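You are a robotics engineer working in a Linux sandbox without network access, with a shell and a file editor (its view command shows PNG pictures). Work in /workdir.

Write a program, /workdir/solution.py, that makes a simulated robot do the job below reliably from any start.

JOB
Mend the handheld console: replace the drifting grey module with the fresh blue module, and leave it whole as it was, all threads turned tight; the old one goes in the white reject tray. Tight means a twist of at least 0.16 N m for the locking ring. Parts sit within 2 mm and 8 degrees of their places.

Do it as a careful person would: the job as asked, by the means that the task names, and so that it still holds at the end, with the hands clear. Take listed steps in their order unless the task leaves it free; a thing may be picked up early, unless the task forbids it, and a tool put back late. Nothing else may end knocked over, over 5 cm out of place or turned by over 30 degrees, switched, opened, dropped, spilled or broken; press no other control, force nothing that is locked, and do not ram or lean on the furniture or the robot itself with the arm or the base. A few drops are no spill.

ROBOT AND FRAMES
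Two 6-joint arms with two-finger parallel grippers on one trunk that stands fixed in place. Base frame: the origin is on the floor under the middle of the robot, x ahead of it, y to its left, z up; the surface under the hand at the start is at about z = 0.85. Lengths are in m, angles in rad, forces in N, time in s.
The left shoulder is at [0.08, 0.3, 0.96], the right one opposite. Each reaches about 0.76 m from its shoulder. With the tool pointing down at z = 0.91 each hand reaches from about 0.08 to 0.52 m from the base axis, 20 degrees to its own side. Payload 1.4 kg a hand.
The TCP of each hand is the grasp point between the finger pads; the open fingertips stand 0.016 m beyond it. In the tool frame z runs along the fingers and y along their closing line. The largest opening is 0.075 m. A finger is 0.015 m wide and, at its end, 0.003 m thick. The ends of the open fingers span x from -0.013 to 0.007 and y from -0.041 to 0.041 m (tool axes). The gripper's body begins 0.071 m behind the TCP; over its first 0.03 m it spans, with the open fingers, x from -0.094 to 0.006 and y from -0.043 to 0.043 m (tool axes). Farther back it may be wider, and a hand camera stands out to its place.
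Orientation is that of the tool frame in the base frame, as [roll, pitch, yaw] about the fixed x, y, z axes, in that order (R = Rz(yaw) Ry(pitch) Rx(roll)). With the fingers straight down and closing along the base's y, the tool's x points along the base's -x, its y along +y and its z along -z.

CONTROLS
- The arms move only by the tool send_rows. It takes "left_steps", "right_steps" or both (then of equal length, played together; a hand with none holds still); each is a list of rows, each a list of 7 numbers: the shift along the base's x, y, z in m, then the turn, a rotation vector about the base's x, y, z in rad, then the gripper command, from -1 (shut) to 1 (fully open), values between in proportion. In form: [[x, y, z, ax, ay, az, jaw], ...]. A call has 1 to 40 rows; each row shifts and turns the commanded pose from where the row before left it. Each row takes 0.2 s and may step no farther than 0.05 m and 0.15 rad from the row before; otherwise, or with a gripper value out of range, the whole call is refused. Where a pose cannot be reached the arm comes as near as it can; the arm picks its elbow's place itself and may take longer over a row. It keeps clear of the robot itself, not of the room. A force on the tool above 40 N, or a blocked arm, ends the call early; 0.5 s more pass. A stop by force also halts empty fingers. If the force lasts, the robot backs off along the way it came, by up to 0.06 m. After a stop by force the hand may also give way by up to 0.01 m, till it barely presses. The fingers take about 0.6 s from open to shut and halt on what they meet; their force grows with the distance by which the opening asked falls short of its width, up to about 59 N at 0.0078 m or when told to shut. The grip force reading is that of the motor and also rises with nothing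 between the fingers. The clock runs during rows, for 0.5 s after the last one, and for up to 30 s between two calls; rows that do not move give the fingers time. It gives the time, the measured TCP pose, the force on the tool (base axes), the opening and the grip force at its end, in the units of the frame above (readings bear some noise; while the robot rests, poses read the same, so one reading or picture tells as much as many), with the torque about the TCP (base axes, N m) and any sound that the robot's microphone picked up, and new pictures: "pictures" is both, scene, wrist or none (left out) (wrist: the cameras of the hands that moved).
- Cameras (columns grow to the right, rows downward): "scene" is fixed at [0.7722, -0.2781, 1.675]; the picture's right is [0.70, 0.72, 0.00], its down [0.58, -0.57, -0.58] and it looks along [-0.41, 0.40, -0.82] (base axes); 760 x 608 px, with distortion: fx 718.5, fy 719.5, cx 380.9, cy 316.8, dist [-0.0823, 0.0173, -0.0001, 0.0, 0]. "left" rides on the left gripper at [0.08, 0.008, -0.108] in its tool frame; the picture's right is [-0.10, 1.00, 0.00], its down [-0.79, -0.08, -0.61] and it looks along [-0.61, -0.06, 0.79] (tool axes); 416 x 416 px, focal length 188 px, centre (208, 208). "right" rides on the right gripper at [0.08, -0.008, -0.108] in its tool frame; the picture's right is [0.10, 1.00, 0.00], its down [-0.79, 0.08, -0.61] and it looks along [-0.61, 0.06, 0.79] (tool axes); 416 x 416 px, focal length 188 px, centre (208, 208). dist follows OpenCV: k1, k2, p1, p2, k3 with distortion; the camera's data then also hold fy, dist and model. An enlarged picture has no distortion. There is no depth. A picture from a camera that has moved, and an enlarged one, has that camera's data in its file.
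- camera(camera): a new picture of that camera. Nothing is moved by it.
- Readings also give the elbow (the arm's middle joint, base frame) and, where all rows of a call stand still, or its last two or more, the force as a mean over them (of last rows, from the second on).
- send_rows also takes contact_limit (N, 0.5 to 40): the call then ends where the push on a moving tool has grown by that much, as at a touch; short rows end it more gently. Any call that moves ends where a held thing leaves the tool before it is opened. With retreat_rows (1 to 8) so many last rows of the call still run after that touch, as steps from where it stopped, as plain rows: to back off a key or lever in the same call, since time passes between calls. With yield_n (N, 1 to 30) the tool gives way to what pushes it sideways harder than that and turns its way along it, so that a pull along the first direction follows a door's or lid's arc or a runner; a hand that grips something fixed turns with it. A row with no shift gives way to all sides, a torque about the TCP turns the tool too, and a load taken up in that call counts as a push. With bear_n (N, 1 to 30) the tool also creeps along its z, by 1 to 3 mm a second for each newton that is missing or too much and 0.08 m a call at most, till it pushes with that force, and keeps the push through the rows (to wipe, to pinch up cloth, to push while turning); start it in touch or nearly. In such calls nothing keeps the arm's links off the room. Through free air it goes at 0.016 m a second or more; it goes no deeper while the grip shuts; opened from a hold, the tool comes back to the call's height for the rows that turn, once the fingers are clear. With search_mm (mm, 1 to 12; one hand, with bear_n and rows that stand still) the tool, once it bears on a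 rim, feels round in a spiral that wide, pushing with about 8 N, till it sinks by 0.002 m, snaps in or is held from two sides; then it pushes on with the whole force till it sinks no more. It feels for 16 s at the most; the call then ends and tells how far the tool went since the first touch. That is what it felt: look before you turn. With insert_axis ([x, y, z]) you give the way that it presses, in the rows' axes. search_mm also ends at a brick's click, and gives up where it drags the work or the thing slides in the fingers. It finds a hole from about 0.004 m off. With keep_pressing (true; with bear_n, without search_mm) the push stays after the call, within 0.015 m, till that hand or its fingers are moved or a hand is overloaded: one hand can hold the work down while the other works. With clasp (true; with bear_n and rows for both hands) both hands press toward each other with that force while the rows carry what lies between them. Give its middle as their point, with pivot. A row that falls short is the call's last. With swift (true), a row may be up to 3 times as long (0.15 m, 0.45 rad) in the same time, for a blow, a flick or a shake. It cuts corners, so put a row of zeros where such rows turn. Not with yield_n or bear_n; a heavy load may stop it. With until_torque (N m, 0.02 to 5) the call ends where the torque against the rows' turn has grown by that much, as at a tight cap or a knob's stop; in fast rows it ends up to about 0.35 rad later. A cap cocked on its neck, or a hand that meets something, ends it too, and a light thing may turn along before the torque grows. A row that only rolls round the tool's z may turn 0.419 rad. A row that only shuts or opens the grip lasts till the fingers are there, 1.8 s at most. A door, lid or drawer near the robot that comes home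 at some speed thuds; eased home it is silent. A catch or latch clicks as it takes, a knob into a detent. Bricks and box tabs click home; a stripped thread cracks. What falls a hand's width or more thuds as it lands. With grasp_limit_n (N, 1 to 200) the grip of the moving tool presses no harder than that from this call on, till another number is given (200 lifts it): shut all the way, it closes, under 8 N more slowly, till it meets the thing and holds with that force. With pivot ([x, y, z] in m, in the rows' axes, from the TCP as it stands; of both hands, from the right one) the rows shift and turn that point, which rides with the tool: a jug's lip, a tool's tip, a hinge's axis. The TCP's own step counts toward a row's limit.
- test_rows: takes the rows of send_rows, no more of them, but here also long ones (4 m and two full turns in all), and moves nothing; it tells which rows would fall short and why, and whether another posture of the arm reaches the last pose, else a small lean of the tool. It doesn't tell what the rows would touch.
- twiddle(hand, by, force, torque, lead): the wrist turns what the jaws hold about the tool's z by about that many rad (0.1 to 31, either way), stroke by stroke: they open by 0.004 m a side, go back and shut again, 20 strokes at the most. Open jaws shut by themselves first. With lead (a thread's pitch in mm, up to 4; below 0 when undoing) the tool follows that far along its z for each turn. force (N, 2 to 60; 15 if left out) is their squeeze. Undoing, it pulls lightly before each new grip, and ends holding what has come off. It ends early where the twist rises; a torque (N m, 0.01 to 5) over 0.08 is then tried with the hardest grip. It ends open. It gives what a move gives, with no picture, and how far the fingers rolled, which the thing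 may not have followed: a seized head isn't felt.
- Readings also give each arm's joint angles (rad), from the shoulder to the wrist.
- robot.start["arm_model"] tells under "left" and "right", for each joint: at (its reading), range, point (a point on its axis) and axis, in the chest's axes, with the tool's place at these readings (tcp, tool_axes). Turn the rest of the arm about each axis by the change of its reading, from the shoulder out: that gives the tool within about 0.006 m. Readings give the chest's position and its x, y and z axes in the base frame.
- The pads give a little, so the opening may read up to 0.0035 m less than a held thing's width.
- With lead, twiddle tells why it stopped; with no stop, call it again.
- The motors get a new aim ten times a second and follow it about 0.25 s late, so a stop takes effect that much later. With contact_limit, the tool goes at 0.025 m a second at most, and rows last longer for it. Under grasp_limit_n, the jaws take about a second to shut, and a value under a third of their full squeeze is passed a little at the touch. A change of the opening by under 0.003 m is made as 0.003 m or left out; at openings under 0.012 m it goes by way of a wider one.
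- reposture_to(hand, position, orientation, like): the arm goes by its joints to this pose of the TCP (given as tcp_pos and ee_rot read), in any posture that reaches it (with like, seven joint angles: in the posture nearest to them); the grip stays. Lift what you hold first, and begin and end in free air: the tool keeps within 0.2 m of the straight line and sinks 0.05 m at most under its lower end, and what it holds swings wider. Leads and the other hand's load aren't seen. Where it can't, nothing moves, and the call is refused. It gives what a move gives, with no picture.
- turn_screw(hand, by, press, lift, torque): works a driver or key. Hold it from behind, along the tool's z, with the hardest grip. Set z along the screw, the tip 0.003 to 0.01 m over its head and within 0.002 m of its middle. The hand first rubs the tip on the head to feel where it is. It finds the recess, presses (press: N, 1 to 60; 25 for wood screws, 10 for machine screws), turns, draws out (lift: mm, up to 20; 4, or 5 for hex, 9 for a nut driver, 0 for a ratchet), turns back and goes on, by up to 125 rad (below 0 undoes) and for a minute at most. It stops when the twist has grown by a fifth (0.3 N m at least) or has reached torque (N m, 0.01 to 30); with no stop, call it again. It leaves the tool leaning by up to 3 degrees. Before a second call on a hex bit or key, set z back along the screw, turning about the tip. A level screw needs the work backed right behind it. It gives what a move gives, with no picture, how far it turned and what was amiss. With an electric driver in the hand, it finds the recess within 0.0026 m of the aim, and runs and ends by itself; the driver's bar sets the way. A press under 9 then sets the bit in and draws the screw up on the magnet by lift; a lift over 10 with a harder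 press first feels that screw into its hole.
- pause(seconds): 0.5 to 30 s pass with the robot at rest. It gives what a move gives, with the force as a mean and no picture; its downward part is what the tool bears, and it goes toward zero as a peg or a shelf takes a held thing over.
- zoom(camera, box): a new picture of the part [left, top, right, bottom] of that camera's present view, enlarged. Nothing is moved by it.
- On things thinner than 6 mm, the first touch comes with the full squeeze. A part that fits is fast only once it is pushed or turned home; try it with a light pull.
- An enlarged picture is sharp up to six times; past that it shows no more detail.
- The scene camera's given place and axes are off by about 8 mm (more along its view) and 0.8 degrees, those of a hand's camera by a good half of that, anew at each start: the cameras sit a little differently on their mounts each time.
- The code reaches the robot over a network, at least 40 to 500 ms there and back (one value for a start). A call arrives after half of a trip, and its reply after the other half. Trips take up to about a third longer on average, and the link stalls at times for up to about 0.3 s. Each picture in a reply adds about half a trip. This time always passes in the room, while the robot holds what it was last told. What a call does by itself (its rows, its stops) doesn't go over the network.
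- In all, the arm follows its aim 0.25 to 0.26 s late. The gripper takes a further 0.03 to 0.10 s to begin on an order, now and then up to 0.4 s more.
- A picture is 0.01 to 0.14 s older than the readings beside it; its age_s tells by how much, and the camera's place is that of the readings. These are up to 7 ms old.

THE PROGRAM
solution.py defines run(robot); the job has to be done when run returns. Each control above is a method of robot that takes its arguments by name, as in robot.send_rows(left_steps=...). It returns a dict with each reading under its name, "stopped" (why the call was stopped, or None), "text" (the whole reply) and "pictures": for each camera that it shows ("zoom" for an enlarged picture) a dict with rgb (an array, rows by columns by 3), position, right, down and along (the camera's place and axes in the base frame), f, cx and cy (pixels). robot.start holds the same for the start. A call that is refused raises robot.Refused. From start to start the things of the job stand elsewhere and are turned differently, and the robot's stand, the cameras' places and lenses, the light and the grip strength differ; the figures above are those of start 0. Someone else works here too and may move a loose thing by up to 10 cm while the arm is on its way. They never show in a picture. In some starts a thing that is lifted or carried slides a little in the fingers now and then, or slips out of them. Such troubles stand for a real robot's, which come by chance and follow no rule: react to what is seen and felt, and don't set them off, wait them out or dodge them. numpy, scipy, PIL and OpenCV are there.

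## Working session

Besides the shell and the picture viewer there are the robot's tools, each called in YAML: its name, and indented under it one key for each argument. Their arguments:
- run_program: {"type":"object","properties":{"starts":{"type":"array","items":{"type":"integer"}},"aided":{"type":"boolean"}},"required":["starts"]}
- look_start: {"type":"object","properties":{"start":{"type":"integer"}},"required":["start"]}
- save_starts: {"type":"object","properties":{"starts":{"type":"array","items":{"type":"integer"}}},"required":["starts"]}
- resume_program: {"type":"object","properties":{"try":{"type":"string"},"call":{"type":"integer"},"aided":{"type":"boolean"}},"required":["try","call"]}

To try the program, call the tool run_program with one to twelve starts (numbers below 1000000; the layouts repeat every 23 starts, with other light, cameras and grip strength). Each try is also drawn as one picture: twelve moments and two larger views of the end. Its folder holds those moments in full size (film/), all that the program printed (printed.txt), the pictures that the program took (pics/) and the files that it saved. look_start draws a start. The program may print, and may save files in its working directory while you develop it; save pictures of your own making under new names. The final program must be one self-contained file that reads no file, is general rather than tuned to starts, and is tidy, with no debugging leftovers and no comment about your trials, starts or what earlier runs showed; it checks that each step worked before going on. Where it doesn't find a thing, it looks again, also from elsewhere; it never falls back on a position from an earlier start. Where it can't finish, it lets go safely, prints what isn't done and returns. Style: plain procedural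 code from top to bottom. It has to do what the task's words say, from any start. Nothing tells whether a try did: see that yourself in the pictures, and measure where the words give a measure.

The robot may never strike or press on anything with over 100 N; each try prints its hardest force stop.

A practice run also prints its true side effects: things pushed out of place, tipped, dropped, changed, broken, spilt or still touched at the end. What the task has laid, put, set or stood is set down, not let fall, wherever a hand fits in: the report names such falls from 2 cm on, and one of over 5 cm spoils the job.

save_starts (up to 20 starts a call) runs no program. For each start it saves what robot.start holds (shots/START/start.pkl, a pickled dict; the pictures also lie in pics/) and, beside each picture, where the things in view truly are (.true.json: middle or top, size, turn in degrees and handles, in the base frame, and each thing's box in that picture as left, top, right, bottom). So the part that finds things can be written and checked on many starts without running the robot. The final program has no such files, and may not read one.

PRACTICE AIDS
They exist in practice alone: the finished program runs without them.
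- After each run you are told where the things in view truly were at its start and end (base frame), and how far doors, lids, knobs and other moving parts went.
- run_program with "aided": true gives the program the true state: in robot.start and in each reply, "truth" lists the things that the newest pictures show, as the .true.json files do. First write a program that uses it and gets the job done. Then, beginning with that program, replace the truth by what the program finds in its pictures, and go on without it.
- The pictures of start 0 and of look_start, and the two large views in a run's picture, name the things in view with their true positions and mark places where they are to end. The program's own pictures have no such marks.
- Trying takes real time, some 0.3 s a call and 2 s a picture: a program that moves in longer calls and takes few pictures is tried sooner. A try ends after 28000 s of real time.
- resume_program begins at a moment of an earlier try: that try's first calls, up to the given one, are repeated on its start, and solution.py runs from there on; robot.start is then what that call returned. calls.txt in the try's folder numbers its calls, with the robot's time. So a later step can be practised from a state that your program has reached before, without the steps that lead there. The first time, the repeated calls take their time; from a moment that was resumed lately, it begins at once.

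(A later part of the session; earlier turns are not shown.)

View /tmp/m0.png

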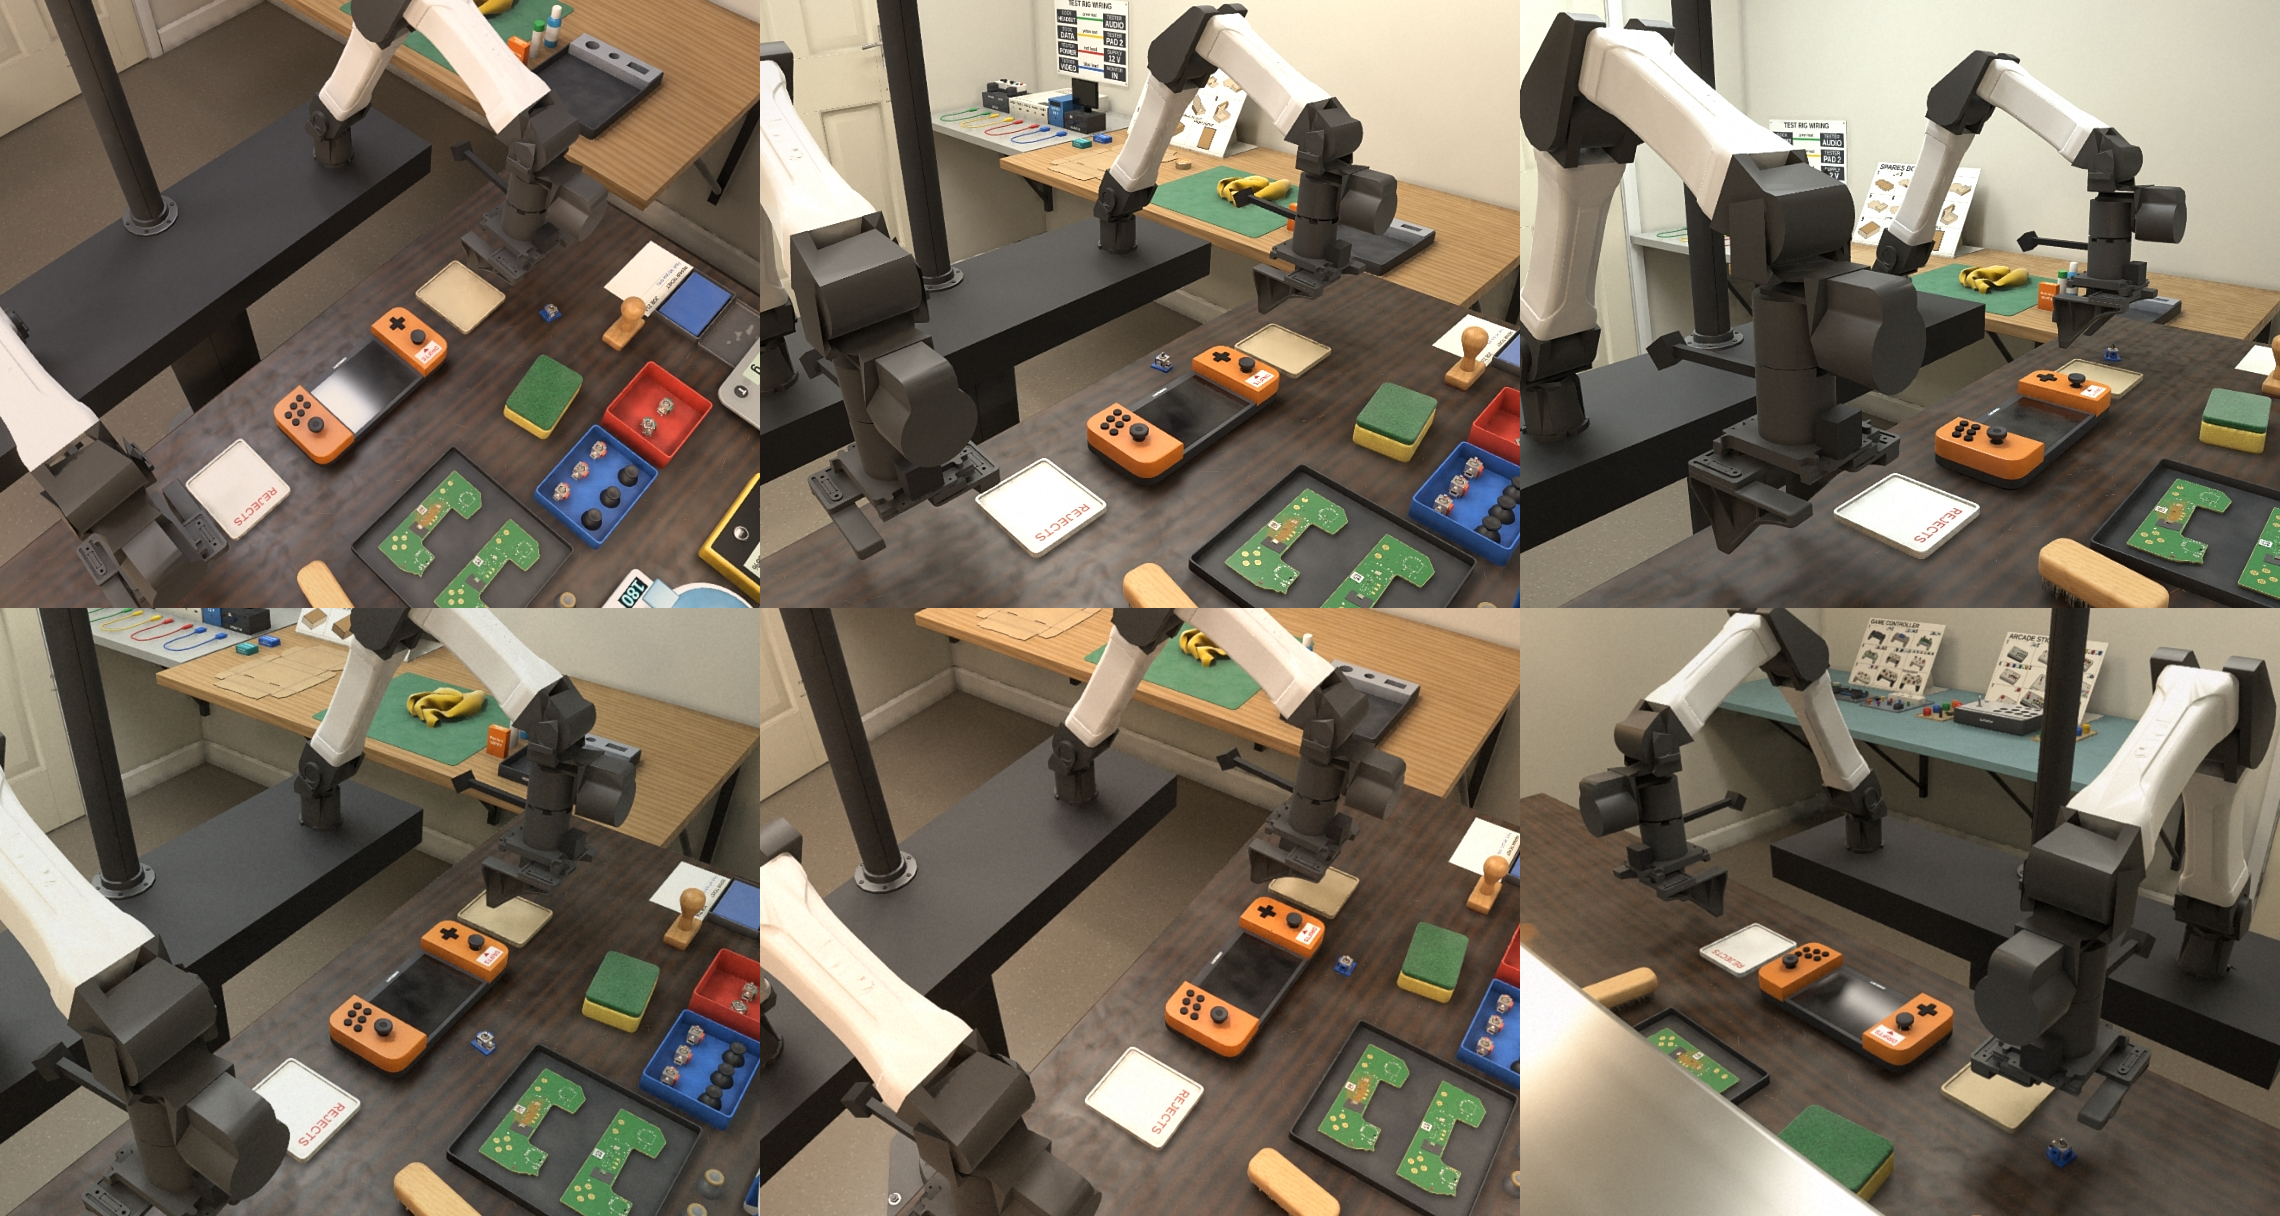

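View /tmp/m6.png

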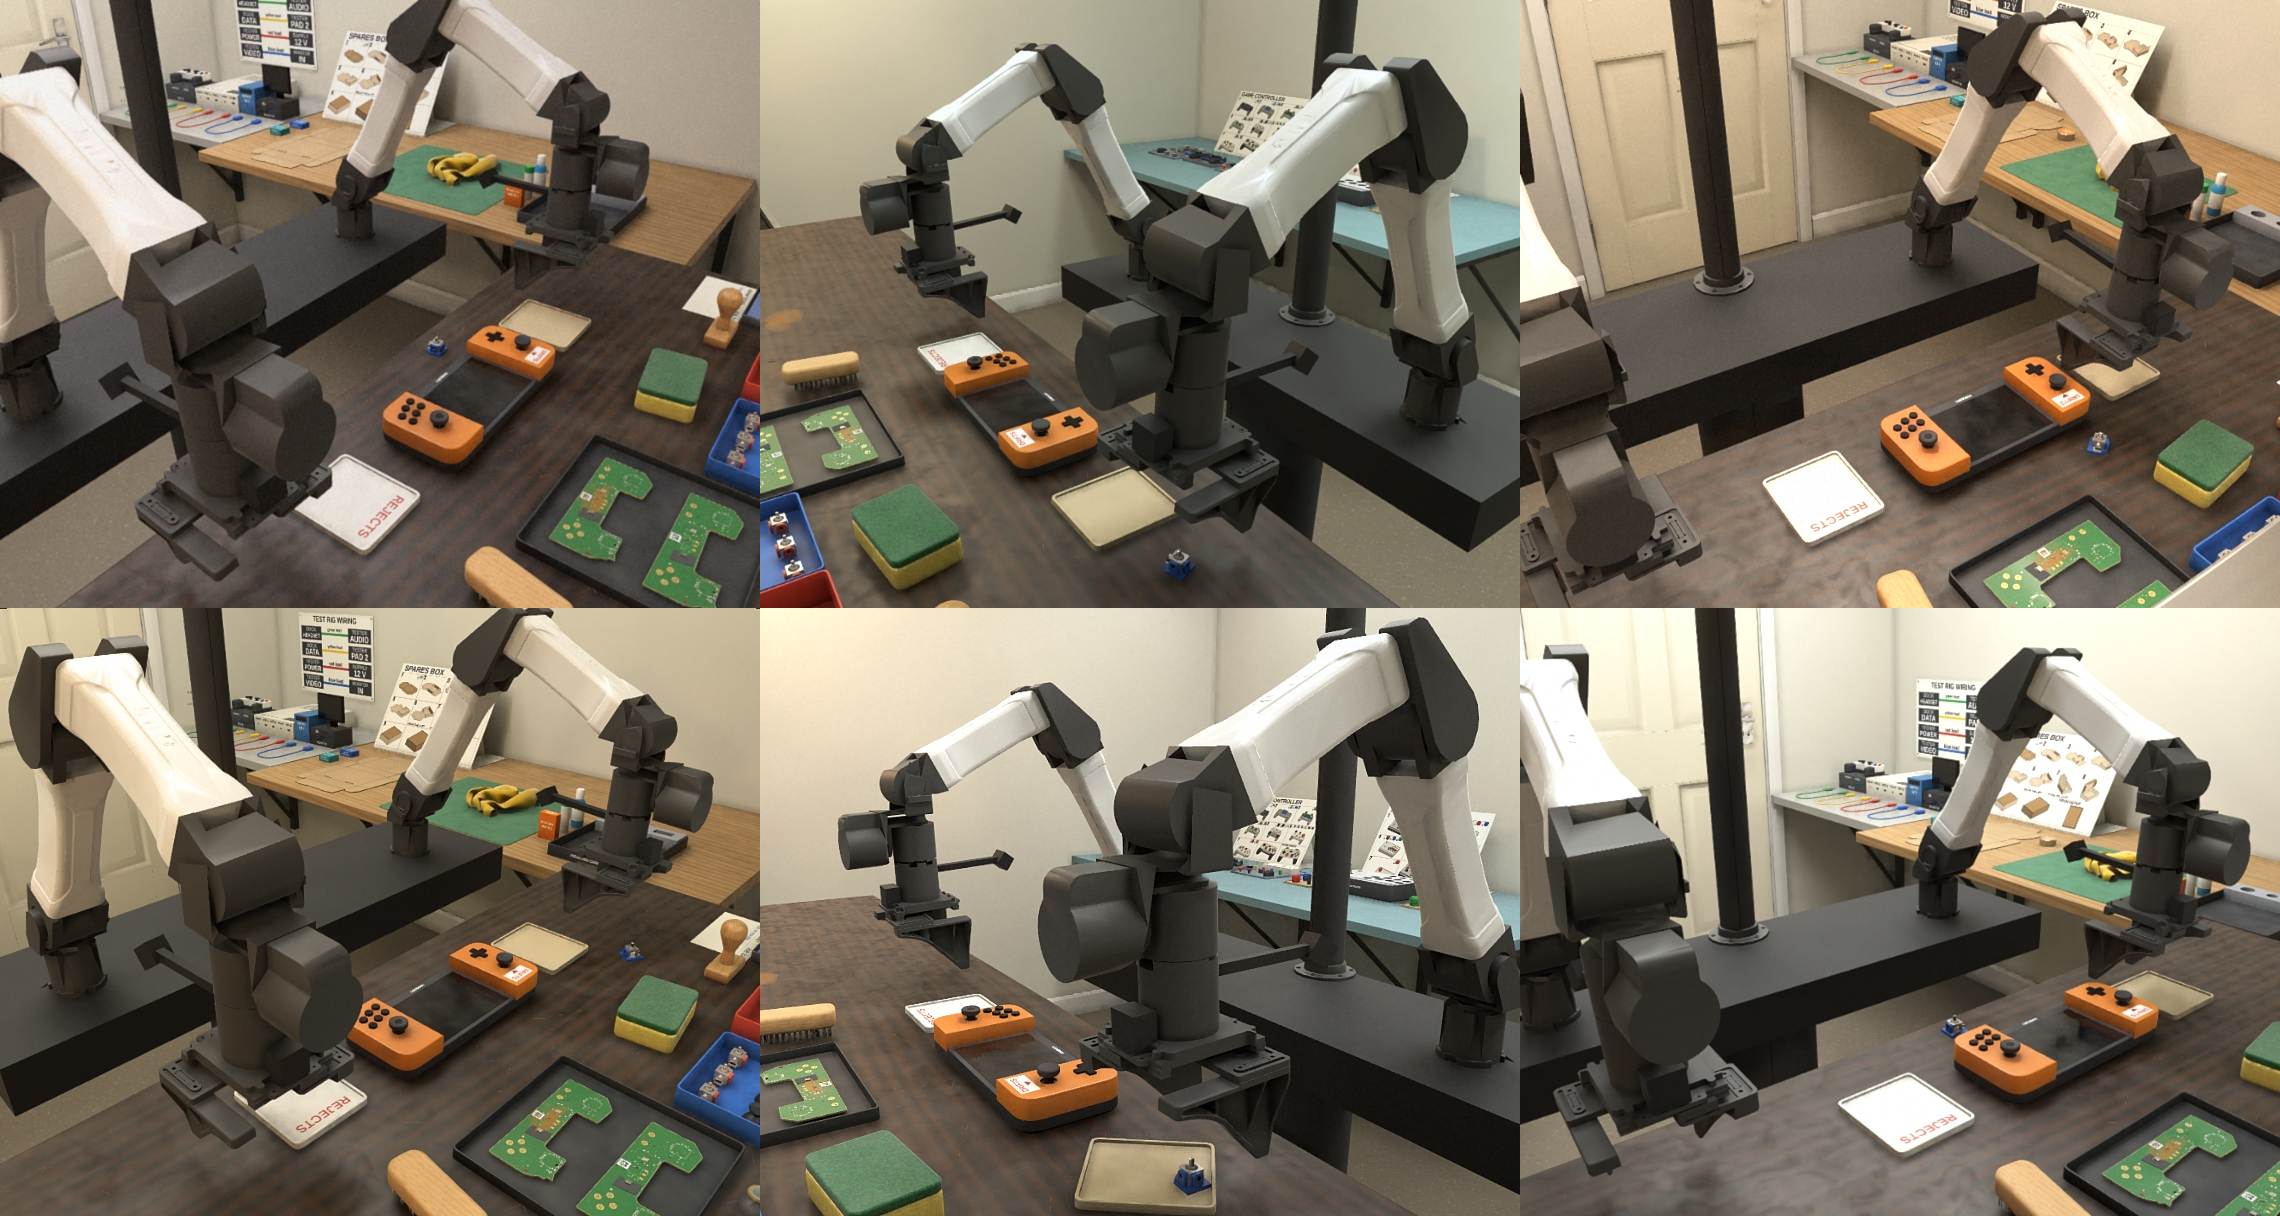

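```bash
cd /workdir; cat > solution.py <<'E'
import numpy as np
def run(robot):
    print(robot.start.keys())
    print(robot.start.get('truth'))
    for box in ([365,295,465,390],[525,290,575,335],[260,290,470,480]):
        r=robot.zoom(camera='scene',box=box)
        print(r['text']); print({k:(v if k!='rgb' else v.shape) for k,v in r['pictures']['zoom'].items()})
    r=robot.send_rows(left_steps=[[0,0,0.03,0,0,0,1]]*2+[[0.008,-0.0475,0,0,0,0,1]]*4+[[0,0,0,0,0,0,1]]*2,pictures='both')
    print(r['text']); print(r.keys()); print(r.get('truth'))
    r=robot.zoom(camera='left',box=[140,140,280,280])
    print({k:(v if k!='rgb' else v.shape) for k,v in r['pictures']['zoom'].items()})
    r=robot.zoom(camera='left',box=[0,0,416,416])
    print({k:(v if k!='rgb' else v.shape) for k,v in r['pictures']['zoom'].items()})
E
```

```text
(no output)
```

run_program:
  starts: [0]
  aided: true

```text
start 0: the program ran to its end; ended at 4 s after 6 calls; force stops 0; side effects: none; picture: runs/003_start0/film.png
truly, at the start (base frame, m): fresh blue module middle [0.521, 0.292, 0.861], turned 77.0 degrees; console grip cover middle [0.42, 0.111, 0.874], turned -90.0 degrees; console thumb cap middle [0.432, 0.111, 0.887], turned -90.0 degrees; white reject tray top [0.41, -0.185, 0.854], turned -90.0 degrees; spares tray middle [0.41, 0.225, 0.853], turned -90.0 degrees; white reject tray middle [0.41, -0.185, 0.853], turned -90.0 degrees; rubber stamp middle [0.615, 0.335, 0.889], turned -90.0 degrees; board brush middle [0.595, -0.2, 0.867], turned -10.0 degrees; repair ticket middle [0.587, 0.45, 0.85], turned -90.0 degrees; sponge middle [0.6, 0.17, 0.866]; handheld console middle [0.42, 0.02, 0.873], turned -90.0 degrees; ink pad middle [0.7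, 0.445, 0.858], turned -90.0 degrees; flux-stained main board middle [0.613, -0.05, 0.854], turned -90.0 degrees; scrap tray middle [0.72, 0.25, 0.867], turned -90.0 degrees; worn joystick module middle [0.723, 0.272, 0.863], turned -90.0 degrees; new joystick module middle [0.696, 0.16, 0.863], turned -90.0 degrees
truly, at the end (base frame, m): fresh blue module middle [0.521, 0.292, 0.861], turned 77.0 degrees; console grip cover middle [0.42, 0.111, 0.874], turned -90.0 degrees; console thumb cap middle [0.432, 0.111, 0.887], turned -90.0 degrees; white reject tray top [0.41, -0.185, 0.854], turned -90.0 degrees; white reject tray middle [0.41, -0.185, 0.853], turned -90.0 degrees; handheld console middle [0.42, 0.02, 0.873], turned -90.0 degrees; spares tray middle [0.41, 0.225, 0.853], turned -90.0 degrees; sponge middle [0.6, 0.17, 0.866]; board brush middle [0.595, -0.2, 0.867], turned -10.0 degrees; flux-stained main board middle [0.613, -0.05, 0.854], turned -90.0 degrees; new joystick module middle [0.696, 0.122, 0.863], turned -90.0 degrees; new joystick module middle [0.696, 0.084, 0.863], turned -90.0 degrees; new joystick module middle [0.696, 0.16, 0.863], turned -90.0 degrees; board tray middle [0.655, -0.05, 0.856], turned -90.0 degrees; rubber stamp middle [0.615, 0.335, 0.889], turned -90.0 degrees; parts tray middle [0.72, 0.12, 0.861], turned -90.0 degrees
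, 0.018], 'yaw': -90.0, 'tilt': 0, 'foot_top_z': [0.878, 0.896]}, {'name': 'drifting grey module', 'centre': [0.432, 0.11, 0.875], 'size': [0.024, 0.021, 0.022], 'yaw': -90.0, 'tilt': 0, 'foot_top_z': [0.864, 0.886]}, {'name': 'white reject tray', 'top': [0.41, -0.185, 0.854], 'size': [0.082, 0.092], 'yaw': -90.0}, {'name': 'white reject tray', 'centre': [0.41, -0.185, 0.853], 'size': [0.09, 0.1, 0.007], 'yaw': -90.0, 'tilt': 0, 'foot_top_z': [0.85, 0.857]}, {'name': 'handheld console', 'centre': [0.42, 0.02, 0.873], 'size': [0.236, 0.1, 0.046], 'yaw': -90.0, 'tilt': 0, 'foot_top_z': [0.85, 0.896]}, {'name': 'spares tray', 'centre': [0.41, 0.225, 0.853], 'size': [0.09, 0.1, 0.007], 'yaw': -90.0, 'tilt': 0, 'foot_top_z': [0.85, 0.857]}, {'name': 'sponge', 'centre': [0.6, 0.17, 0.866], 'corners': [[0.636, 0.13, 0.853], [0.623, 0.219, 0.853], [0.564, 0.21, 0.867], [0.577, 0.121, 0.879]], 'top_z': 0.882}, {'name': 'board brush', 'centre': [0.595, -0.2, 0.867], 'size': [0.095, 0.036, 0.034], 'yaw': -10.0, 'tilt': 0, 'foot_top_z': [0.85, 0.884]}, {'name': 'flux-stained main board', 'centre': [0.613, -0.05, 0.854], 'size': [0.133, 0.059, 0.004], 'yaw': -90.0, 'tilt': 0, 'foot_top_z': [0.852, 0.856]}, {'name': 'new joystick module', 'centre': [0.696, 0.122, 0.863], 'size': [0.021, 0.016, 0.022], 'yaw': -90.0, 'tilt': 0, 'foot_top_z': [0.852, 0.874]}, {'name': 'new joystick module', 'centre': [0.696, 0.084, 0.863], 'size': [0.021, 0.016, 0.022], 'yaw': -90.0, 'tilt': 0, 'foot_top_z': [0.852, 0.874]}, {'name': 'new joystick module', 'centre': [0.696, 0.16, 0.863], 'size': [0.021, 0.016, 0.022], 'yaw': -90.0, 'tilt': 0, 'foot_top_z': [0.852, 0.874]}, {'name': 'board tray', 'centre': [0.655, -0.05, 0.856], 'size': [0.18, 0.19, 0.012], 'yaw': -90.0, 'tilt': 0, 'foot_top_z': [0.85, 0.862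]}, {'name': 'rubber stamp', 'centre': [0.615, 0.335, 0.889], 'size': [0.062, 0.032, 0.078], 'yaw': -90.0, 'tilt': 0, 'foot_top_z': [0.85, 0.928], 'handles': [[0.615, 0.335, 0.911]]}]
{'position': array([0.3489, 0.1206, 1.0564]), 'right': array([ 0.1048,  0.9945, -0.0035]), 'down': array([ 0.7803, -0.08  ,  0.6203]), 'along': array([ 0.6166, -0.0677, -0.7844]), 'f': 557.6, 'cx': 202.1, 'cy': 202.1, 'age_s': 0.044, 'rgb': (416, 416, 3)}
{'position': array([0.3489, 0.1206, 1.0564]), 'right': array([ 0.1048,  0.9945, -0.0035]), 'down': array([ 0.7803, -0.08  ,  0.6204]), 'along': array([ 0.6166, -0.0677, -0.7843]), 'f': 187.7, 'cx': 208.0, 'cy': 208.0, 'age_s': 0.031, 'rgb': (416, 416, 3)}
```

```bash
cd /workdir; ls -R runs/003_start0; cat runs/003_start0/calls.txt; cut -c1-1500 runs/003_start0/printed.txt | head -80
```

```text
runs/003_start0:
calls.txt
film
film.png
pics
printed.txt
solution.py

runs/003_start0/film:
00_0s.png
01_0s.png
02_0s.png
03_3s.png
04_3s.png
05_3s.png
06_3s.png
07_3s.png
08_3s.png
09_4s.png
10_4s.png
11_4s.png

runs/003_start0/pics:
000_left.json
000_left.png
000_right.json
000_right.png
000_scene.json
000_scene.png
001_zoom.json
001_zoom.png
002_zoom.json
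002_zoom.png
003_zoom.json
003_zoom.png
004_left.json
004_left.png
004_scene.json
004_scene.png
005_zoom.json
005_zoom.png
006_zoom.json
006_zoom.png
1 0.1 s zoom
2 0.3 s zoom
3 0.6 s zoom
4 2.9 s send_rows
5 3.2 s zoom
6 3.5 s zoom
dict_keys(['stopped', 'text', 'clock', 'left_tcp_pos', 'left_ee_rot', 'left_ft_force', 'left_ft_torque', 'left_gripper_width', 'left_finger_force', 'left_joint angles', 'left_elbow', 'right_tcp_pos', 'right_ee_rot', 'right_ft_force', 'right_ft_torque', 'right_gripper_width', 'right_finger_force', 'right_joint angles', 'right_elbow', 'chest position', 'chest axes', 'truth', 'pictures', 'arm_model'])
[{'name': 'fresh blue module', 'centre': [0.521, 0.292, 0.861], 'size': [0.024, 0.021, 0.022], 'yaw': 77.0, 'tilt': 0, 'foot_top_z': [0.85, 0.872]}, {'name': 'console grip cover', 'centre': [0.42, 0.111, 0.874], 'size': [0.054, 0.1, 0.02], 'yaw': -90.0, 'tilt': 0, 'foot_top_z': [0.864, 0.884]}, {'name': 'console thumb cap', 'centre': [0.432, 0.111, 0.887], 'size': [0.02, 0.02, 0.018], 'yaw': -90.0, 'tilt': 0, 'foot_top_z': [0.878, 0.896]}, {'name': 'white reject tray', 'top': [0.41, -0.185, 0.854], 'size': [0.082, 0.092], 'yaw': -90.0}, {'name': 'spares tray', 'centre': [0.41, 0.225, 0.853], 'size': [0.09, 0.1, 0.007], 'yaw': -90.0, 'tilt': 0, 'foot_top_z': [0.85, 0.857]}, {'name': 'white reject tray', 'centre': [0.41, -0.185, 0.853], 'size': [0.09, 0.1, 0.007], 'yaw': -90.0, 'tilt': 0, 'foot_top_z': [0.85, 0.857]}, {'name': 'rubber stamp', 'centre': [0.615, 0.335, 0.889], 'size': [0.062, 0.032, 0.078], 'yaw': -90.0, 'tilt': 0, 'foot_top_z': [0.85, 0.928], 'handles': [[0.615, 0.335, 0.911]]}, {'name': 'board brush', 'centre': [0.595, -0.2, 0.867], 'size': [0.095, 0.036, 0.034], 'yaw': -10.0, 'tilt': 0, 'foot_top_z': [0.85, 0.884]}, {'name': 'repair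 ticket', 'centre': [0.587, 0.45, 0.85], 'size': [0.127, 0.076, 0.0], 'yaw': -90.0, 'tilt': 0, 'foot_top_z': [0.85, 0.85]}, {'name': 'sponge', 'centre': [0.6, 0.17, 0.866], 'corners': [[0.636, 0.13, 0.853], [0.623, 0.219, 0.853], [0.564, 0.21, 0.867], [0.577, 0.121, 0.879]], 'top_z': 0.882}, {'name': 'handheld console', 'centre': [0
6.38 times; it has an f, cx and cy of its own
{'position': array([ 0.7722, -0.2781,  1.675 ]), 'right': array([0.6983, 0.7158, 0.    ]), 'down': array([ 0.5839, -0.5697, -0.5783]), 'along': array([-0.414 ,  0.4039, -0.8158]), 'f': 4585.5, 'cx': 161.9, 'cy': 139.1, 'age_s': 0.08, 'rgb': (607, 760, 3)}
13.42 times; it has an f, cx and cy of its own
{'position': array([ 0.7722, -0.2781,  1.675 ]), 'right': array([0.6983, 0.7158, 0.    ]), 'down': array([ 0.5839, -0.5697, -0.5783]), 'along': array([-0.414 ,  0.4039, -0.8158]), 'f': 9645.5, 'cx': -1901.7, 'cy': 361.4, 'age_s': 0.12, 'rgb': (607, 760, 3)}
3.18 times; it has an f, cx and cy of its own
{'position': array([ 0.7722, -0.2781,  1.675 ]), 'right': array([0.6983, 0.7158, 0.    ]), 'down': array([ 0.5839, -0.5697, -0.5783]), 'along': array([-0.414 ,  0.4039, -0.8158]), 'f': 2283.4, 'cx': 430.9, 'cy': 85.2, 'age_s': 0.083, 'rgb': (607, 760, 3)}
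clock: 2.9
left_tcp_pos: [0.4298, 0.1114, 0.9494]
left_ee_rot: [-3.138, 0.011, 3.135]
left_ft_force: [-4.6, 2.6, -1.7]
left_mean force: [-6.24, 2.65, -2.32]
left_ft_torque: [-0.04, 0.0, -0.04]
left_gripper_width: 0.075
left_finger_force: 0.0
left_joint angles: [0.428, 0.766, 0.0, 0.885, 1.478, 1.573, 0.421]
left_elbow: [0.245, 0.216, 1.1498]
right_tcp_pos: [0.3979, -0.3013, 0.8845]
right_ee_rot: [3.136, 0.004, 3.142]
right_ft_force: [-0.5, -0.2, -0.2]
right_mean force: [0.57, 0.14, -0.04]
right_ft_torque: [-0.07, 0.0, -0.02]
right_gripper_width: 0.075
right_finger_force: 0.1
right_joint angles: [-0.005, 0.468, 0.0, 1.628, 1.044, 1.566, -0.005]
right_elbow: [0.1989, -0.301, 1.196]
left joints allow a turn about the tool's z of: [2.618, -1.571]
chest position: [0.0, -0.0, 0.9599]
chest axes: [[1.0, 0.0, 0.0], [0.0, 1.0, 0.0], [0.0, 0.0, 1.0]]
dict_keys(['stopped', 'text', 'clock', 'left_tcp_pos', 'left_ee_rot', 'left_ft_force', 'left_mean force', 'left_ft_torque', 'left_gripper_width', 'left_finger_force', 'left_joint angles', 'left_elbow', 'right_tcp_pos', 'right_ee_rot', 'right_ft_force', 'right_mean force', 'right_ft_torque', 'right_gripper_width', 'right_finger_force', 'right_joint angles', 'right_elbow', "left joints allow a turn about the tool's z of", 'chest position', 'chest axes', 'truth', 'pictures'])
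[{'name': 'fresh blue module', 'centre': [0.521, 0.292, 0.861], 'size': [0.024, 0.021, 0.022], 'yaw': 77.0, 'tilt': 0, 'foot_top_z': [0.85, 0.872]}, {'name': 'console grip cover', 'centre': [0.42, 0.111, 0.874], 'size': [0.054, 0.1, 0.02], 'yaw': -90.0, 'tilt': 0, 'foot_top_z': [0.864, 0.884]}, {'name': 'console thumb cap', 'centre': [0.432, 0.111, 0.887], 'size': [0.02, 0.02, 0.018], 'yaw': -90.0, 'tilt': 0, 'foot_top_z': [0.878, 0.896]}, {'name': 'drifting grey module', 'centre': [0.432, 0.11, 0.875], 'size': [0.024, 0.021, 0.022], 'yaw': -90.0, 'tilt': 0, 'foot_top_z': [0.864, 0.886]}, {'name': 'white reject tray', 'top': [0.41, -0.185, 0.854], 'size': [0.082, 0.092], 'yaw': -90.0}, {'name': 'white reject tray', 'centre': [0.41, -0.185, 0.853], 'size': [0.09, 0.1, 0.007], 'yaw': -90.0, 'tilt': 0, 'foot_top_z': [0.85, 0.857]}, {'name': 'handheld console', 'centre': [0.42, 0.02, 0.873], 'size': [0.236, 0.1, 0.046], 'yaw': -90.0, 'tilt': 0, 'foot_top_z': [0.85, 0.896]}, {'name': 'spares tray', 'centre': [0.41, 0.225, 0.853], 'size': [0.09, 0.1, 0.007], 'yaw': -90.0, 'tilt': 0, 'foot_top_z': [0.85, 0.857]}, {'name': 'sponge', 'centre': [0.6, 0.17, 0.866], 'corners': [[0.636, 0.13, 0.853], [0.623, 0.219, 0.853], [0.564, 0.21, 0.867], [0.577, 0.121, 0.879]], 'top_z': 0.882}, {'name': 'board brush', 'centre': [0.595, -0.2, 0.867], 'size': [0.095, 0.036, 0.034], 'yaw': -10.0, 'tilt': 0, 'foot_top_z': [0.85, 0.884]}, {'name': 'flux-stained main board', 'centre': [0.613, -0.05, 0.85
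{'position': array([0.3489, 0.1206, 1.0564]), 'right': array([ 0.1048,  0.9945, -0.0035]), 'down': array([ 0.7803, -0.08  ,  0.6203]), 'along': array([ 0.6166, -0.0677, -0.7844]), 'f': 557.6, 'cx': 202.1, 'cy': 202.1, 'age_s': 0.044, 'rgb': (416, 416, 3)}
{'position': array([0.3489, 0.1206, 1.0564]), 'right': array([ 0.1048,  0.9945, -0.0035]), 'down': array([ 0.7803, -0.08  ,  0.6204]), 'along': array([ 0.6166, -0.0677, -0.7843]), 'f': 187.7, 'cx': 208.0, 'cy': 208.0, 'age_s': 0.031, 'rgb': (416, 416, 3)}
```

View /workdir/runs/003_start0/pics/001_zoom.png

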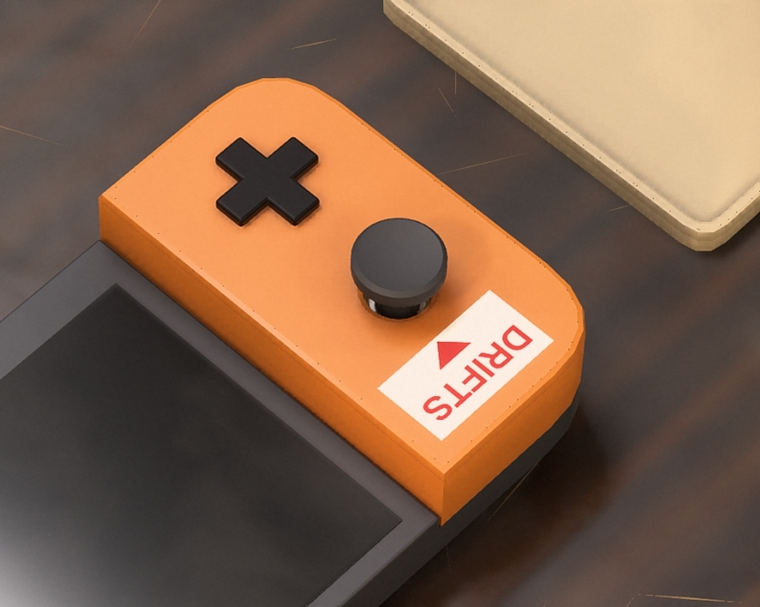

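View /workdir/runs/003_start0/pics/002_zoom.png

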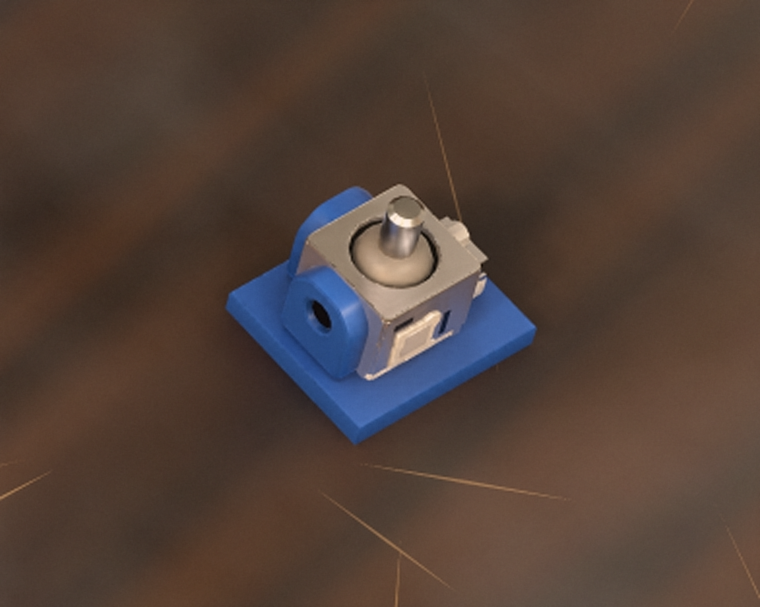

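View /workdir/runs/003_start0/pics/004_left.png

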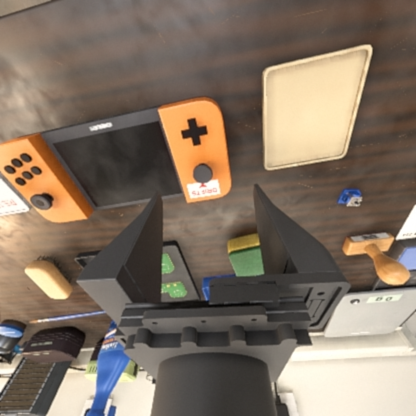

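View /workdir/runs/003_start0/pics/005_zoom.png

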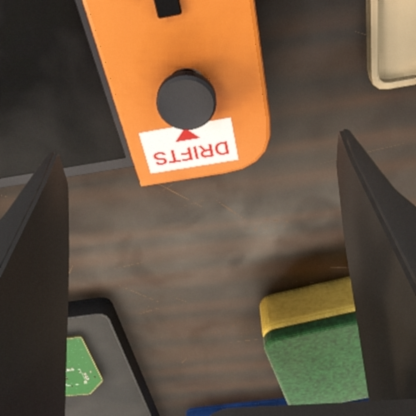

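View /workdir/runs/003_start0/film.png

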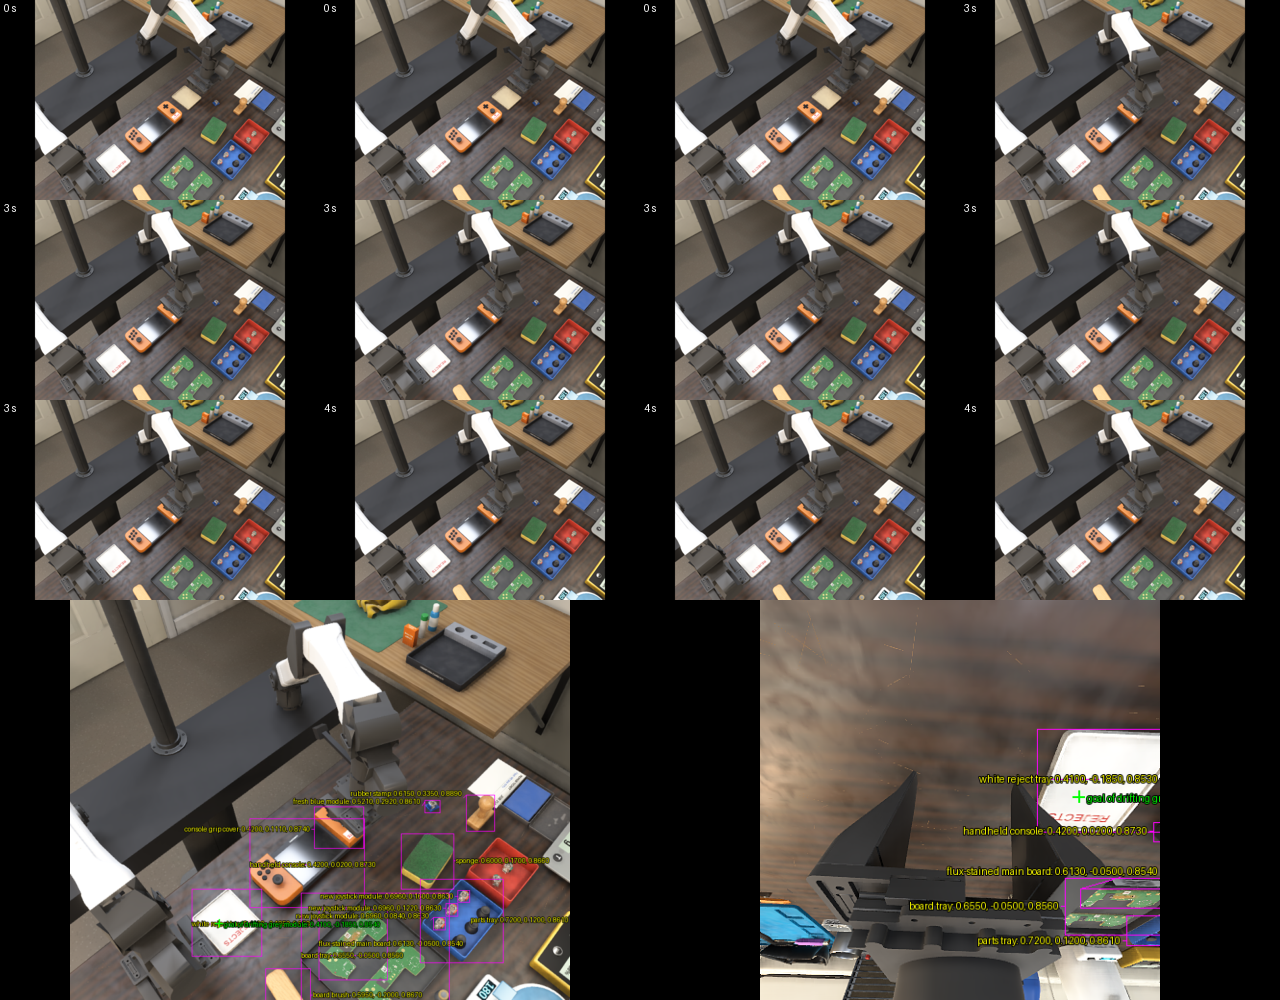

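```bash
mkdir -p /workdir/dev; cd /workdir; cat > dev/base0.py <<'E'
import numpy as np, pickle, os
from scipy.spatial.transform import Rotation as Rot
np.set_printoptions(precision=4,suppress=True,linewidth=160)
S={'jaw':{'left':1.0,'right':1.0}}
LOG=[]
def Rof(r,h): return Rot.from_euler('xyz',r[h+'_ee_rot']).as_matrix()
def down(yaw=0.0): return Rot.from_euler('z',yaw).as_matrix()@np.diag([-1.,1,-1])
def jawof(w): return float(np.clip(w/0.075*2-1,-1,1))
def show(r,h,tag=''):
    e=Rot.from_matrix(Rof(r,h)@down().T).as_rotvec(degrees=True)
    print(tag,'t=%.1f'%r['clock'],'p',np.array(r[h+'_tcp_pos']),'e',e.round(2),'F',r.get(h+'_mean force',r[h+'_ft_force']),'T',r[h+'_ft_torque'],'w',r[h+'_gripper_width'],'g',r[h+'_finger_force'],r['stopped'] or '')
    known=('clock','left_','right_','chest','left joints','right joints')
    for l in r['text'].split('\n'):
        if not l.startswith(known): print('     >>',l)
def keep(r,tag):
    LOG.append((tag,{k:v for k,v in r.items()}))
    return r
def rows(robot,h,steps,tag='',**kw):
    r=robot.send_rows(**{h+'_steps':[[float(v) for v in s] for s in steps]},**kw)
    S['r']=r; S['jaw'][h]=steps[-1][6]; show(r,h,tag); keep(r,tag)
    return r
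def shift(robot,h,d,rv=(0,0,0),jaw=None,step=0.03,still=0,tag='',**kw):
    d=np.array(d,float); rv=np.array(rv,float)
    if jaw is None: jaw=S['jaw'][h]
    n=int(max(1,np.ceil(np.linalg.norm(d)/step-1e-9),np.ceil(np.linalg.norm(rv)/0.14)))
    return rows(robot,h,[list(d/n)+list(rv/n)+[jaw]]*n+[[0]*6+[jaw]]*still,tag,**kw)
def goto(robot,h,p,R=None,jaw=None,it=2,tag='',**kw):
    for i in range(it):
        r=S['r']
        d=np.array(p)-r[h+'_tcp_pos']
        rv=np.zeros(3) if R is None else Rot.from_matrix(R@Rof(r,h).T).as_rotvec()
        r=shift(robot,h,d,rv,jaw,tag=tag,**kw)
    return r
def grip(robot,h,w,n=2,tag='grip',**kw):
    return rows(robot,h,[[0]*6+[jawof(w)]]*n,tag,**kw)
def zoom(robot,cam,c,half,tag='zoom'):
    r=robot.zoom(camera=cam,box=[int(c[0]-half),int(c[1]-half),int(c[0]+half),int(c[1]+half)])
    return keep(r,tag)
def proj(pic,P):
    d=np.array(P)-pic['position']
    return np.array([pic['cx']+pic['f']*d@pic['right']/(d@pic['along']),pic['cy']+pic['f']*d@pic['down']/(d@pic['along'])])
def truth(r,name):
    for t in r.get('truth',[]):
        if t['name']==name and 'centre' in t: return t
def tr(r,names=('module','cap','ring','cover','console')):
    for t in r.get('truth',[]):
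        if any(n in t['name'] for n in names) and 'joystick' not in t['name'] and 'new' not in t['name']: print('   T',t)
def begin(robot):
    S['r']=robot.start; keep(robot.start,'start')
    for h in ('left','right'):
        S['jaw'][h]=jawof(robot.start[h+'_gripper_width']) if robot.start[h+'_finger_force']<3 else -1.0
def dump():
    pickle.dump(LOG,open('log.pkl','wb'))
E
cat > dev/e1.py <<'E'
def run(robot):
    begin(robot); print(os.getcwd())
    sc=robot.start['pictures']['scene']
    cap=np.array([0.432,0.111,0.89])
    goto(robot,'left',[0.398,0.30,0.94],down(),it=1)
    goto(robot,'left',[0.432,0.111,0.93],down(),jaw=jawof(0.04),it=3,pictures='wrist')
    zoom(robot,'left',(208,190),50)
    r=goto(robot,'left',[0.432,0.111,0.905],down(),it=3,pictures='wrist')
    zoom(robot,'left',(208,190),50)
    zoom(robot,'scene',proj(sc,cap),50)
    grip(robot,'left',0,grasp_limit_n=30)
    zoom(robot,'left',(208,190),50)
    for i in range(6):
        r=shift(robot,'left',[0,0,0.005],still=2)
    r=shift(robot,'left',[0,0,0.02],still=2,pictures='both'); tr(r)
    zoom(robot,'left',(208,190),50)
    zoom(robot,'scene',proj(sc,cap),50)
    dump()
E
cat dev/base0.py dev/e1.py > solution.py
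```

```text
(no output)
```

run_program:
  starts: [0]
  aided: true

```text
start 0: the program ran to its end; ended at 20 s after 21 calls; force stops 0; side effects: handheld was pushed out of place; handheld thumb is still touched; picture: runs/004_start0/film.png
truly, at the start (base frame, m): fresh blue module middle [0.521, 0.292, 0.861], turned 77.0 degrees; console grip cover middle [0.42, 0.111, 0.874], turned -90.0 degrees; console thumb cap middle [0.432, 0.111, 0.887], turned -90.0 degrees; white reject tray top [0.41, -0.185, 0.854], turned -90.0 degrees; spares tray middle [0.41, 0.225, 0.853], turned -90.0 degrees; white reject tray middle [0.41, -0.185, 0.853], turned -90.0 degrees; rubber stamp middle [0.615, 0.335, 0.889], turned -90.0 degrees; board brush middle [0.595, -0.2, 0.867], turned -10.0 degrees; repair ticket middle [0.587, 0.45, 0.85], turned -90.0 degrees; sponge middle [0.6, 0.17, 0.866]; handheld console middle [0.42, 0.02, 0.873], turned -90.0 degrees; ink pad middle [0.7, 0.445, 0.858], turned -90.0 degrees; flux-stained main board middle [0.613, -0.05, 0.854], turned -90.0 degrees; scrap tray middle [0.72, 0.25, 0.867], turned -90.0 degrees; worn joystick module middle [0.723, 0.272, 0.863], turned -90.0 degrees; new joystick module middle [0.696, 0.16, 0.863], turned -90.0 degrees
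truly, at the end (base frame, m): fresh blue module middle [0.521, 0.292, 0.861], turned 77.0 degrees; console grip cover middle [0.425, 0.123, 0.919], turned -89.0 degrees; console thumb cap middle [0.437, 0.121, 0.933], turned -89.0 degrees; white reject tray top [0.41, -0.185, 0.854], turned -90.0 degrees; handheld console middle [0.427, 0.033, 0.906], turned -89.0 degrees; white reject tray middle [0.41, -0.185, 0.853], turned -90.0 degrees; spares tray middle [0.41, 0.225, 0.853], turned -90.0 degrees; sponge middle [0.6, 0.17, 0.866]; board brush middle [0.595, -0.2, 0.867], turned -10.0 degrees; flux-stained main board middle [0.613, -0.05, 0.854], turned -90.0 degrees; new joystick module middle [0.696, 0.122, 0.863], turned -90.0 degrees; new joystick module middle [0.696, 0.084, 0.863], turned -90.0 degrees; new joystick module middle [0.696, 0.16, 0.863], turned -90.0 degrees; rubber stamp middle [0.615, 0.335, 0.889], turned -90.0 degrees; board tray middle [0.655, -0.05, 0.856], turned -90.0 degrees; parts tray middle [0.72, 0.12, 0.861], turned -90.0 degrees
 w 0.075 g 0.1 
 t=3.1 p [0.4346 0.1079 0.9391] e [-0.61 -1.32 -0.21] F [-8.2, 4.0, -1.9] T [-0.05, 0.0, -0.04] w 0.04 g 0.2 
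 t=4.0 p [0.4333 0.1096 0.9335] e [-0.32 -0.52  0.09] F [0.2, -0.8, 0.9] T [0.0, 0.01, 0.01] w 0.04 g 0.1 
 t=5.0 p [0.4306 0.1116 0.9268] e [ 0.32  0.4  -0.02] F [-0.9, 0.1, 0.5] T [-0.01, -0.01, 0.02] w 0.04 g 0.1 
 t=6.2 p [0.4318 0.1114 0.9024] e [0.21 0.4  0.09] F [6.7, -3.5, 1.6] T [0.05, 0.05, 0.05] w 0.04 g 0.1 
 t=7.1 p [0.4309 0.1121 0.9019] e [0.32 0.69 0.09] F [-2.6, 1.0, -0.9] T [0.01, 0.01, 0.01] w 0.04 g 0.3 
 t=8.1 p [0.4314 0.1116 0.9029] e [0.26 0.4  0.15] F [-3.0, 1.6, -1.6] T [0.0, -0.03, 0.0] w 0.04 g 0.1 
grip t=10.7 p [0.4329 0.1099 0.9025] e [-0.03  0.11  0.02] F [2.41, -1.36, -0.26] T [-0.06, 0.01, 0.02] w 0.0186 g 28.9 
 t=12.1 p [0.4326 0.1117 0.9048] e [0.44 0.11 0.02] F [-6.16, 2.18, -4.62] T [0.02, 0.0, 0.0] w 0.0186 g 28.7 
 t=13.4 p [0.4332 0.1139 0.9087] e [ 1.12 -0.17 -0.02] F [-5.95, 2.1, -4.98] T [0.12, 0.0, 0.03] w 0.0186 g 28.5 
 t=14.7 p [0.4335 0.1149 0.9135] e [ 1.47 -0.34  0.03] F [-5.75, 2.56, -5.26] T [0.17, -0.07, 0.0] w 0.0186 g 29.0 
 t=15.9 p [0.4338 0.1158 0.9186] e [ 1.92 -0.23  0.04] F [-7.01, 2.75, -5.84] T [0.19, -0.04, 0.02] w 0.0186 g 28.6 
 t=17.1 p [0.4335 0.1166 0.9221] e [ 1.98 -0.17  0.04] F [-6.38, 2.34, -5.99] T [0.23, -0.06, 0.01] w 0.0186 g 28.5 
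 t=18.4 p [0.4341 0.1168 0.9268] e [ 2.1  -0.34  0.04] F [-7.42, 3.13, -6.88] T [0.34, -0.05, 0.0] w 0.0186 g 29.4 
 t=19.7 p [0.4359 0.1161 0.9482] e [ 1.92 -0.92  0.05] F [-6.2, 2.88, -6.23] T [0.36, -0.09, -0.01] w 0.0189 g 29.9 
   T {'name': 'fresh blue module', 'centre': [0.521, 0.292, 0.861], 'size': [0.024, 0.021, 0.022], 'yaw': 77.0, 'tilt': 0, 'foot_top_z': [0.85, 0.872]}
   T {'name': 'locking ring', 'centre': [0.437, 0.123, 0.918], 'size': [0.046, 0.046, 0.016], 'yaw': -89.0, 'tilt': 7, 'foot_top_z': [0.906, 0.929]}
   T {'name': 'console grip cover', 'centre': [0.425, 0.123, 0.919], 'size': [0.054, 0.1, 0.02], 'yaw': -89.0, 'tilt': 7, 'foot_top_z': [0.904, 0.934]}
   T {'name': 'console thumb cap', 'centre': [0.437, 0.121, 0.933], 'size': [0.02, 0.02, 0.018], 'yaw': -89.0, 'tilt': 7, 'foot_top_z': [0.922, 0.943]}
   T {'name': 'drifting grey module', 'centre': [0.437, 0.122, 0.92], 'size': [0.024, 0.021, 0.022], 'yaw': -89.0, 'tilt': 7, 'foot_top_z': [0.908, 0.933]}
   T {'name': 'handheld console', 'centre': [0.427, 0.032, 0.907], 'size': [0.236, 0.1, 0.046], 'yaw': -89.0, 'tilt': 7, 'foot_top_z': [0.868, 0.946]}
```

```bash
cd /workdir; ls runs/004_start0 runs/004_start0/pics | tr '\n' ' '; head -3 runs/004_start0/printed.txt; cat > dev/mont.py <<'E'
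import sys
from PIL import Image, ImageDraw
def mont(files,out='/tmp/m.png',h=416,cols=3):
    ims=[Image.open(f).convert('RGB') for f in files]
    ims=[i.resize((int(i.width*h/i.height),h),Image.LANCZOS) for i in ims]
    rows=[ims[i:i+cols] for i in range(0,len(ims),cols)]
    W=Image.new('RGB',(max(sum(i.width for i in r) for r in rows),h*len(rows)))
    k=0
    for y,r in enumerate(rows):
        x=0
        for i in r:
            W.paste(i,(x,y*h)); ImageDraw.Draw(W).text((x+3,y*h+3),files[k].split('/')[-1][:-4],fill=(0,255,0)); x+=i.width; k+=1
    W.save(out)
if __name__=='__main__':
    import glob
    run=glob.glob(f'/workdir/runs/{int(sys.argv[1]):03d}_*')[0]
    h=int(sys.argv[2]); cols=int(sys.argv[3])
    fs=[]
    for a in sys.argv[4:]:
        fs+=sorted(glob.glob(f'{run}/pics/{a}*.png'))
    mont(fs,h=h,cols=cols)
E
python3 dev/mont.py 4 416 3 '*zoom'
```

```text
runs/004_start0: calls.txt film film.png log.pkl pics printed.txt solution.py  runs/004_start0/pics: 000_left.json 000_left.png 000_right.json 000_right.png 000_scene.json 000_scene.png 002_left.json 002_left.png 003_left.json 003_left.png 004_left.json 004_left.png 005_zoom.json 005_zoom.png 007_left.json 007_left.png 008_left.json 008_left.png 009_left.json 009_left.png 010_zoom.json 010_zoom.png 011_zoom.json 011_zoom.png 014_zoom.json 014_zoom.png 022_left.json 022_left.png 022_scene.json 022_scene.png 023_zoom.json 023_zoom.png 024_zoom.json 024_zoom.png /workdir/runs/004_start0
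 t=1.0 p [0.3947 0.302  0.9341] e [ 0.32  0.92 -0.09] F [0.2, 0.0, -1.9] T [0.04, -0.02, -0.01] w 0.075 g 0.1 
 t=3.1 p [0.4346 0.1079 0.9391] e [-0.61 -1.32 -0.21] F [-8.2, 4.0, -1.9] T [-0.05, 0.0, -0.04] w 0.04 g 0.2 
```

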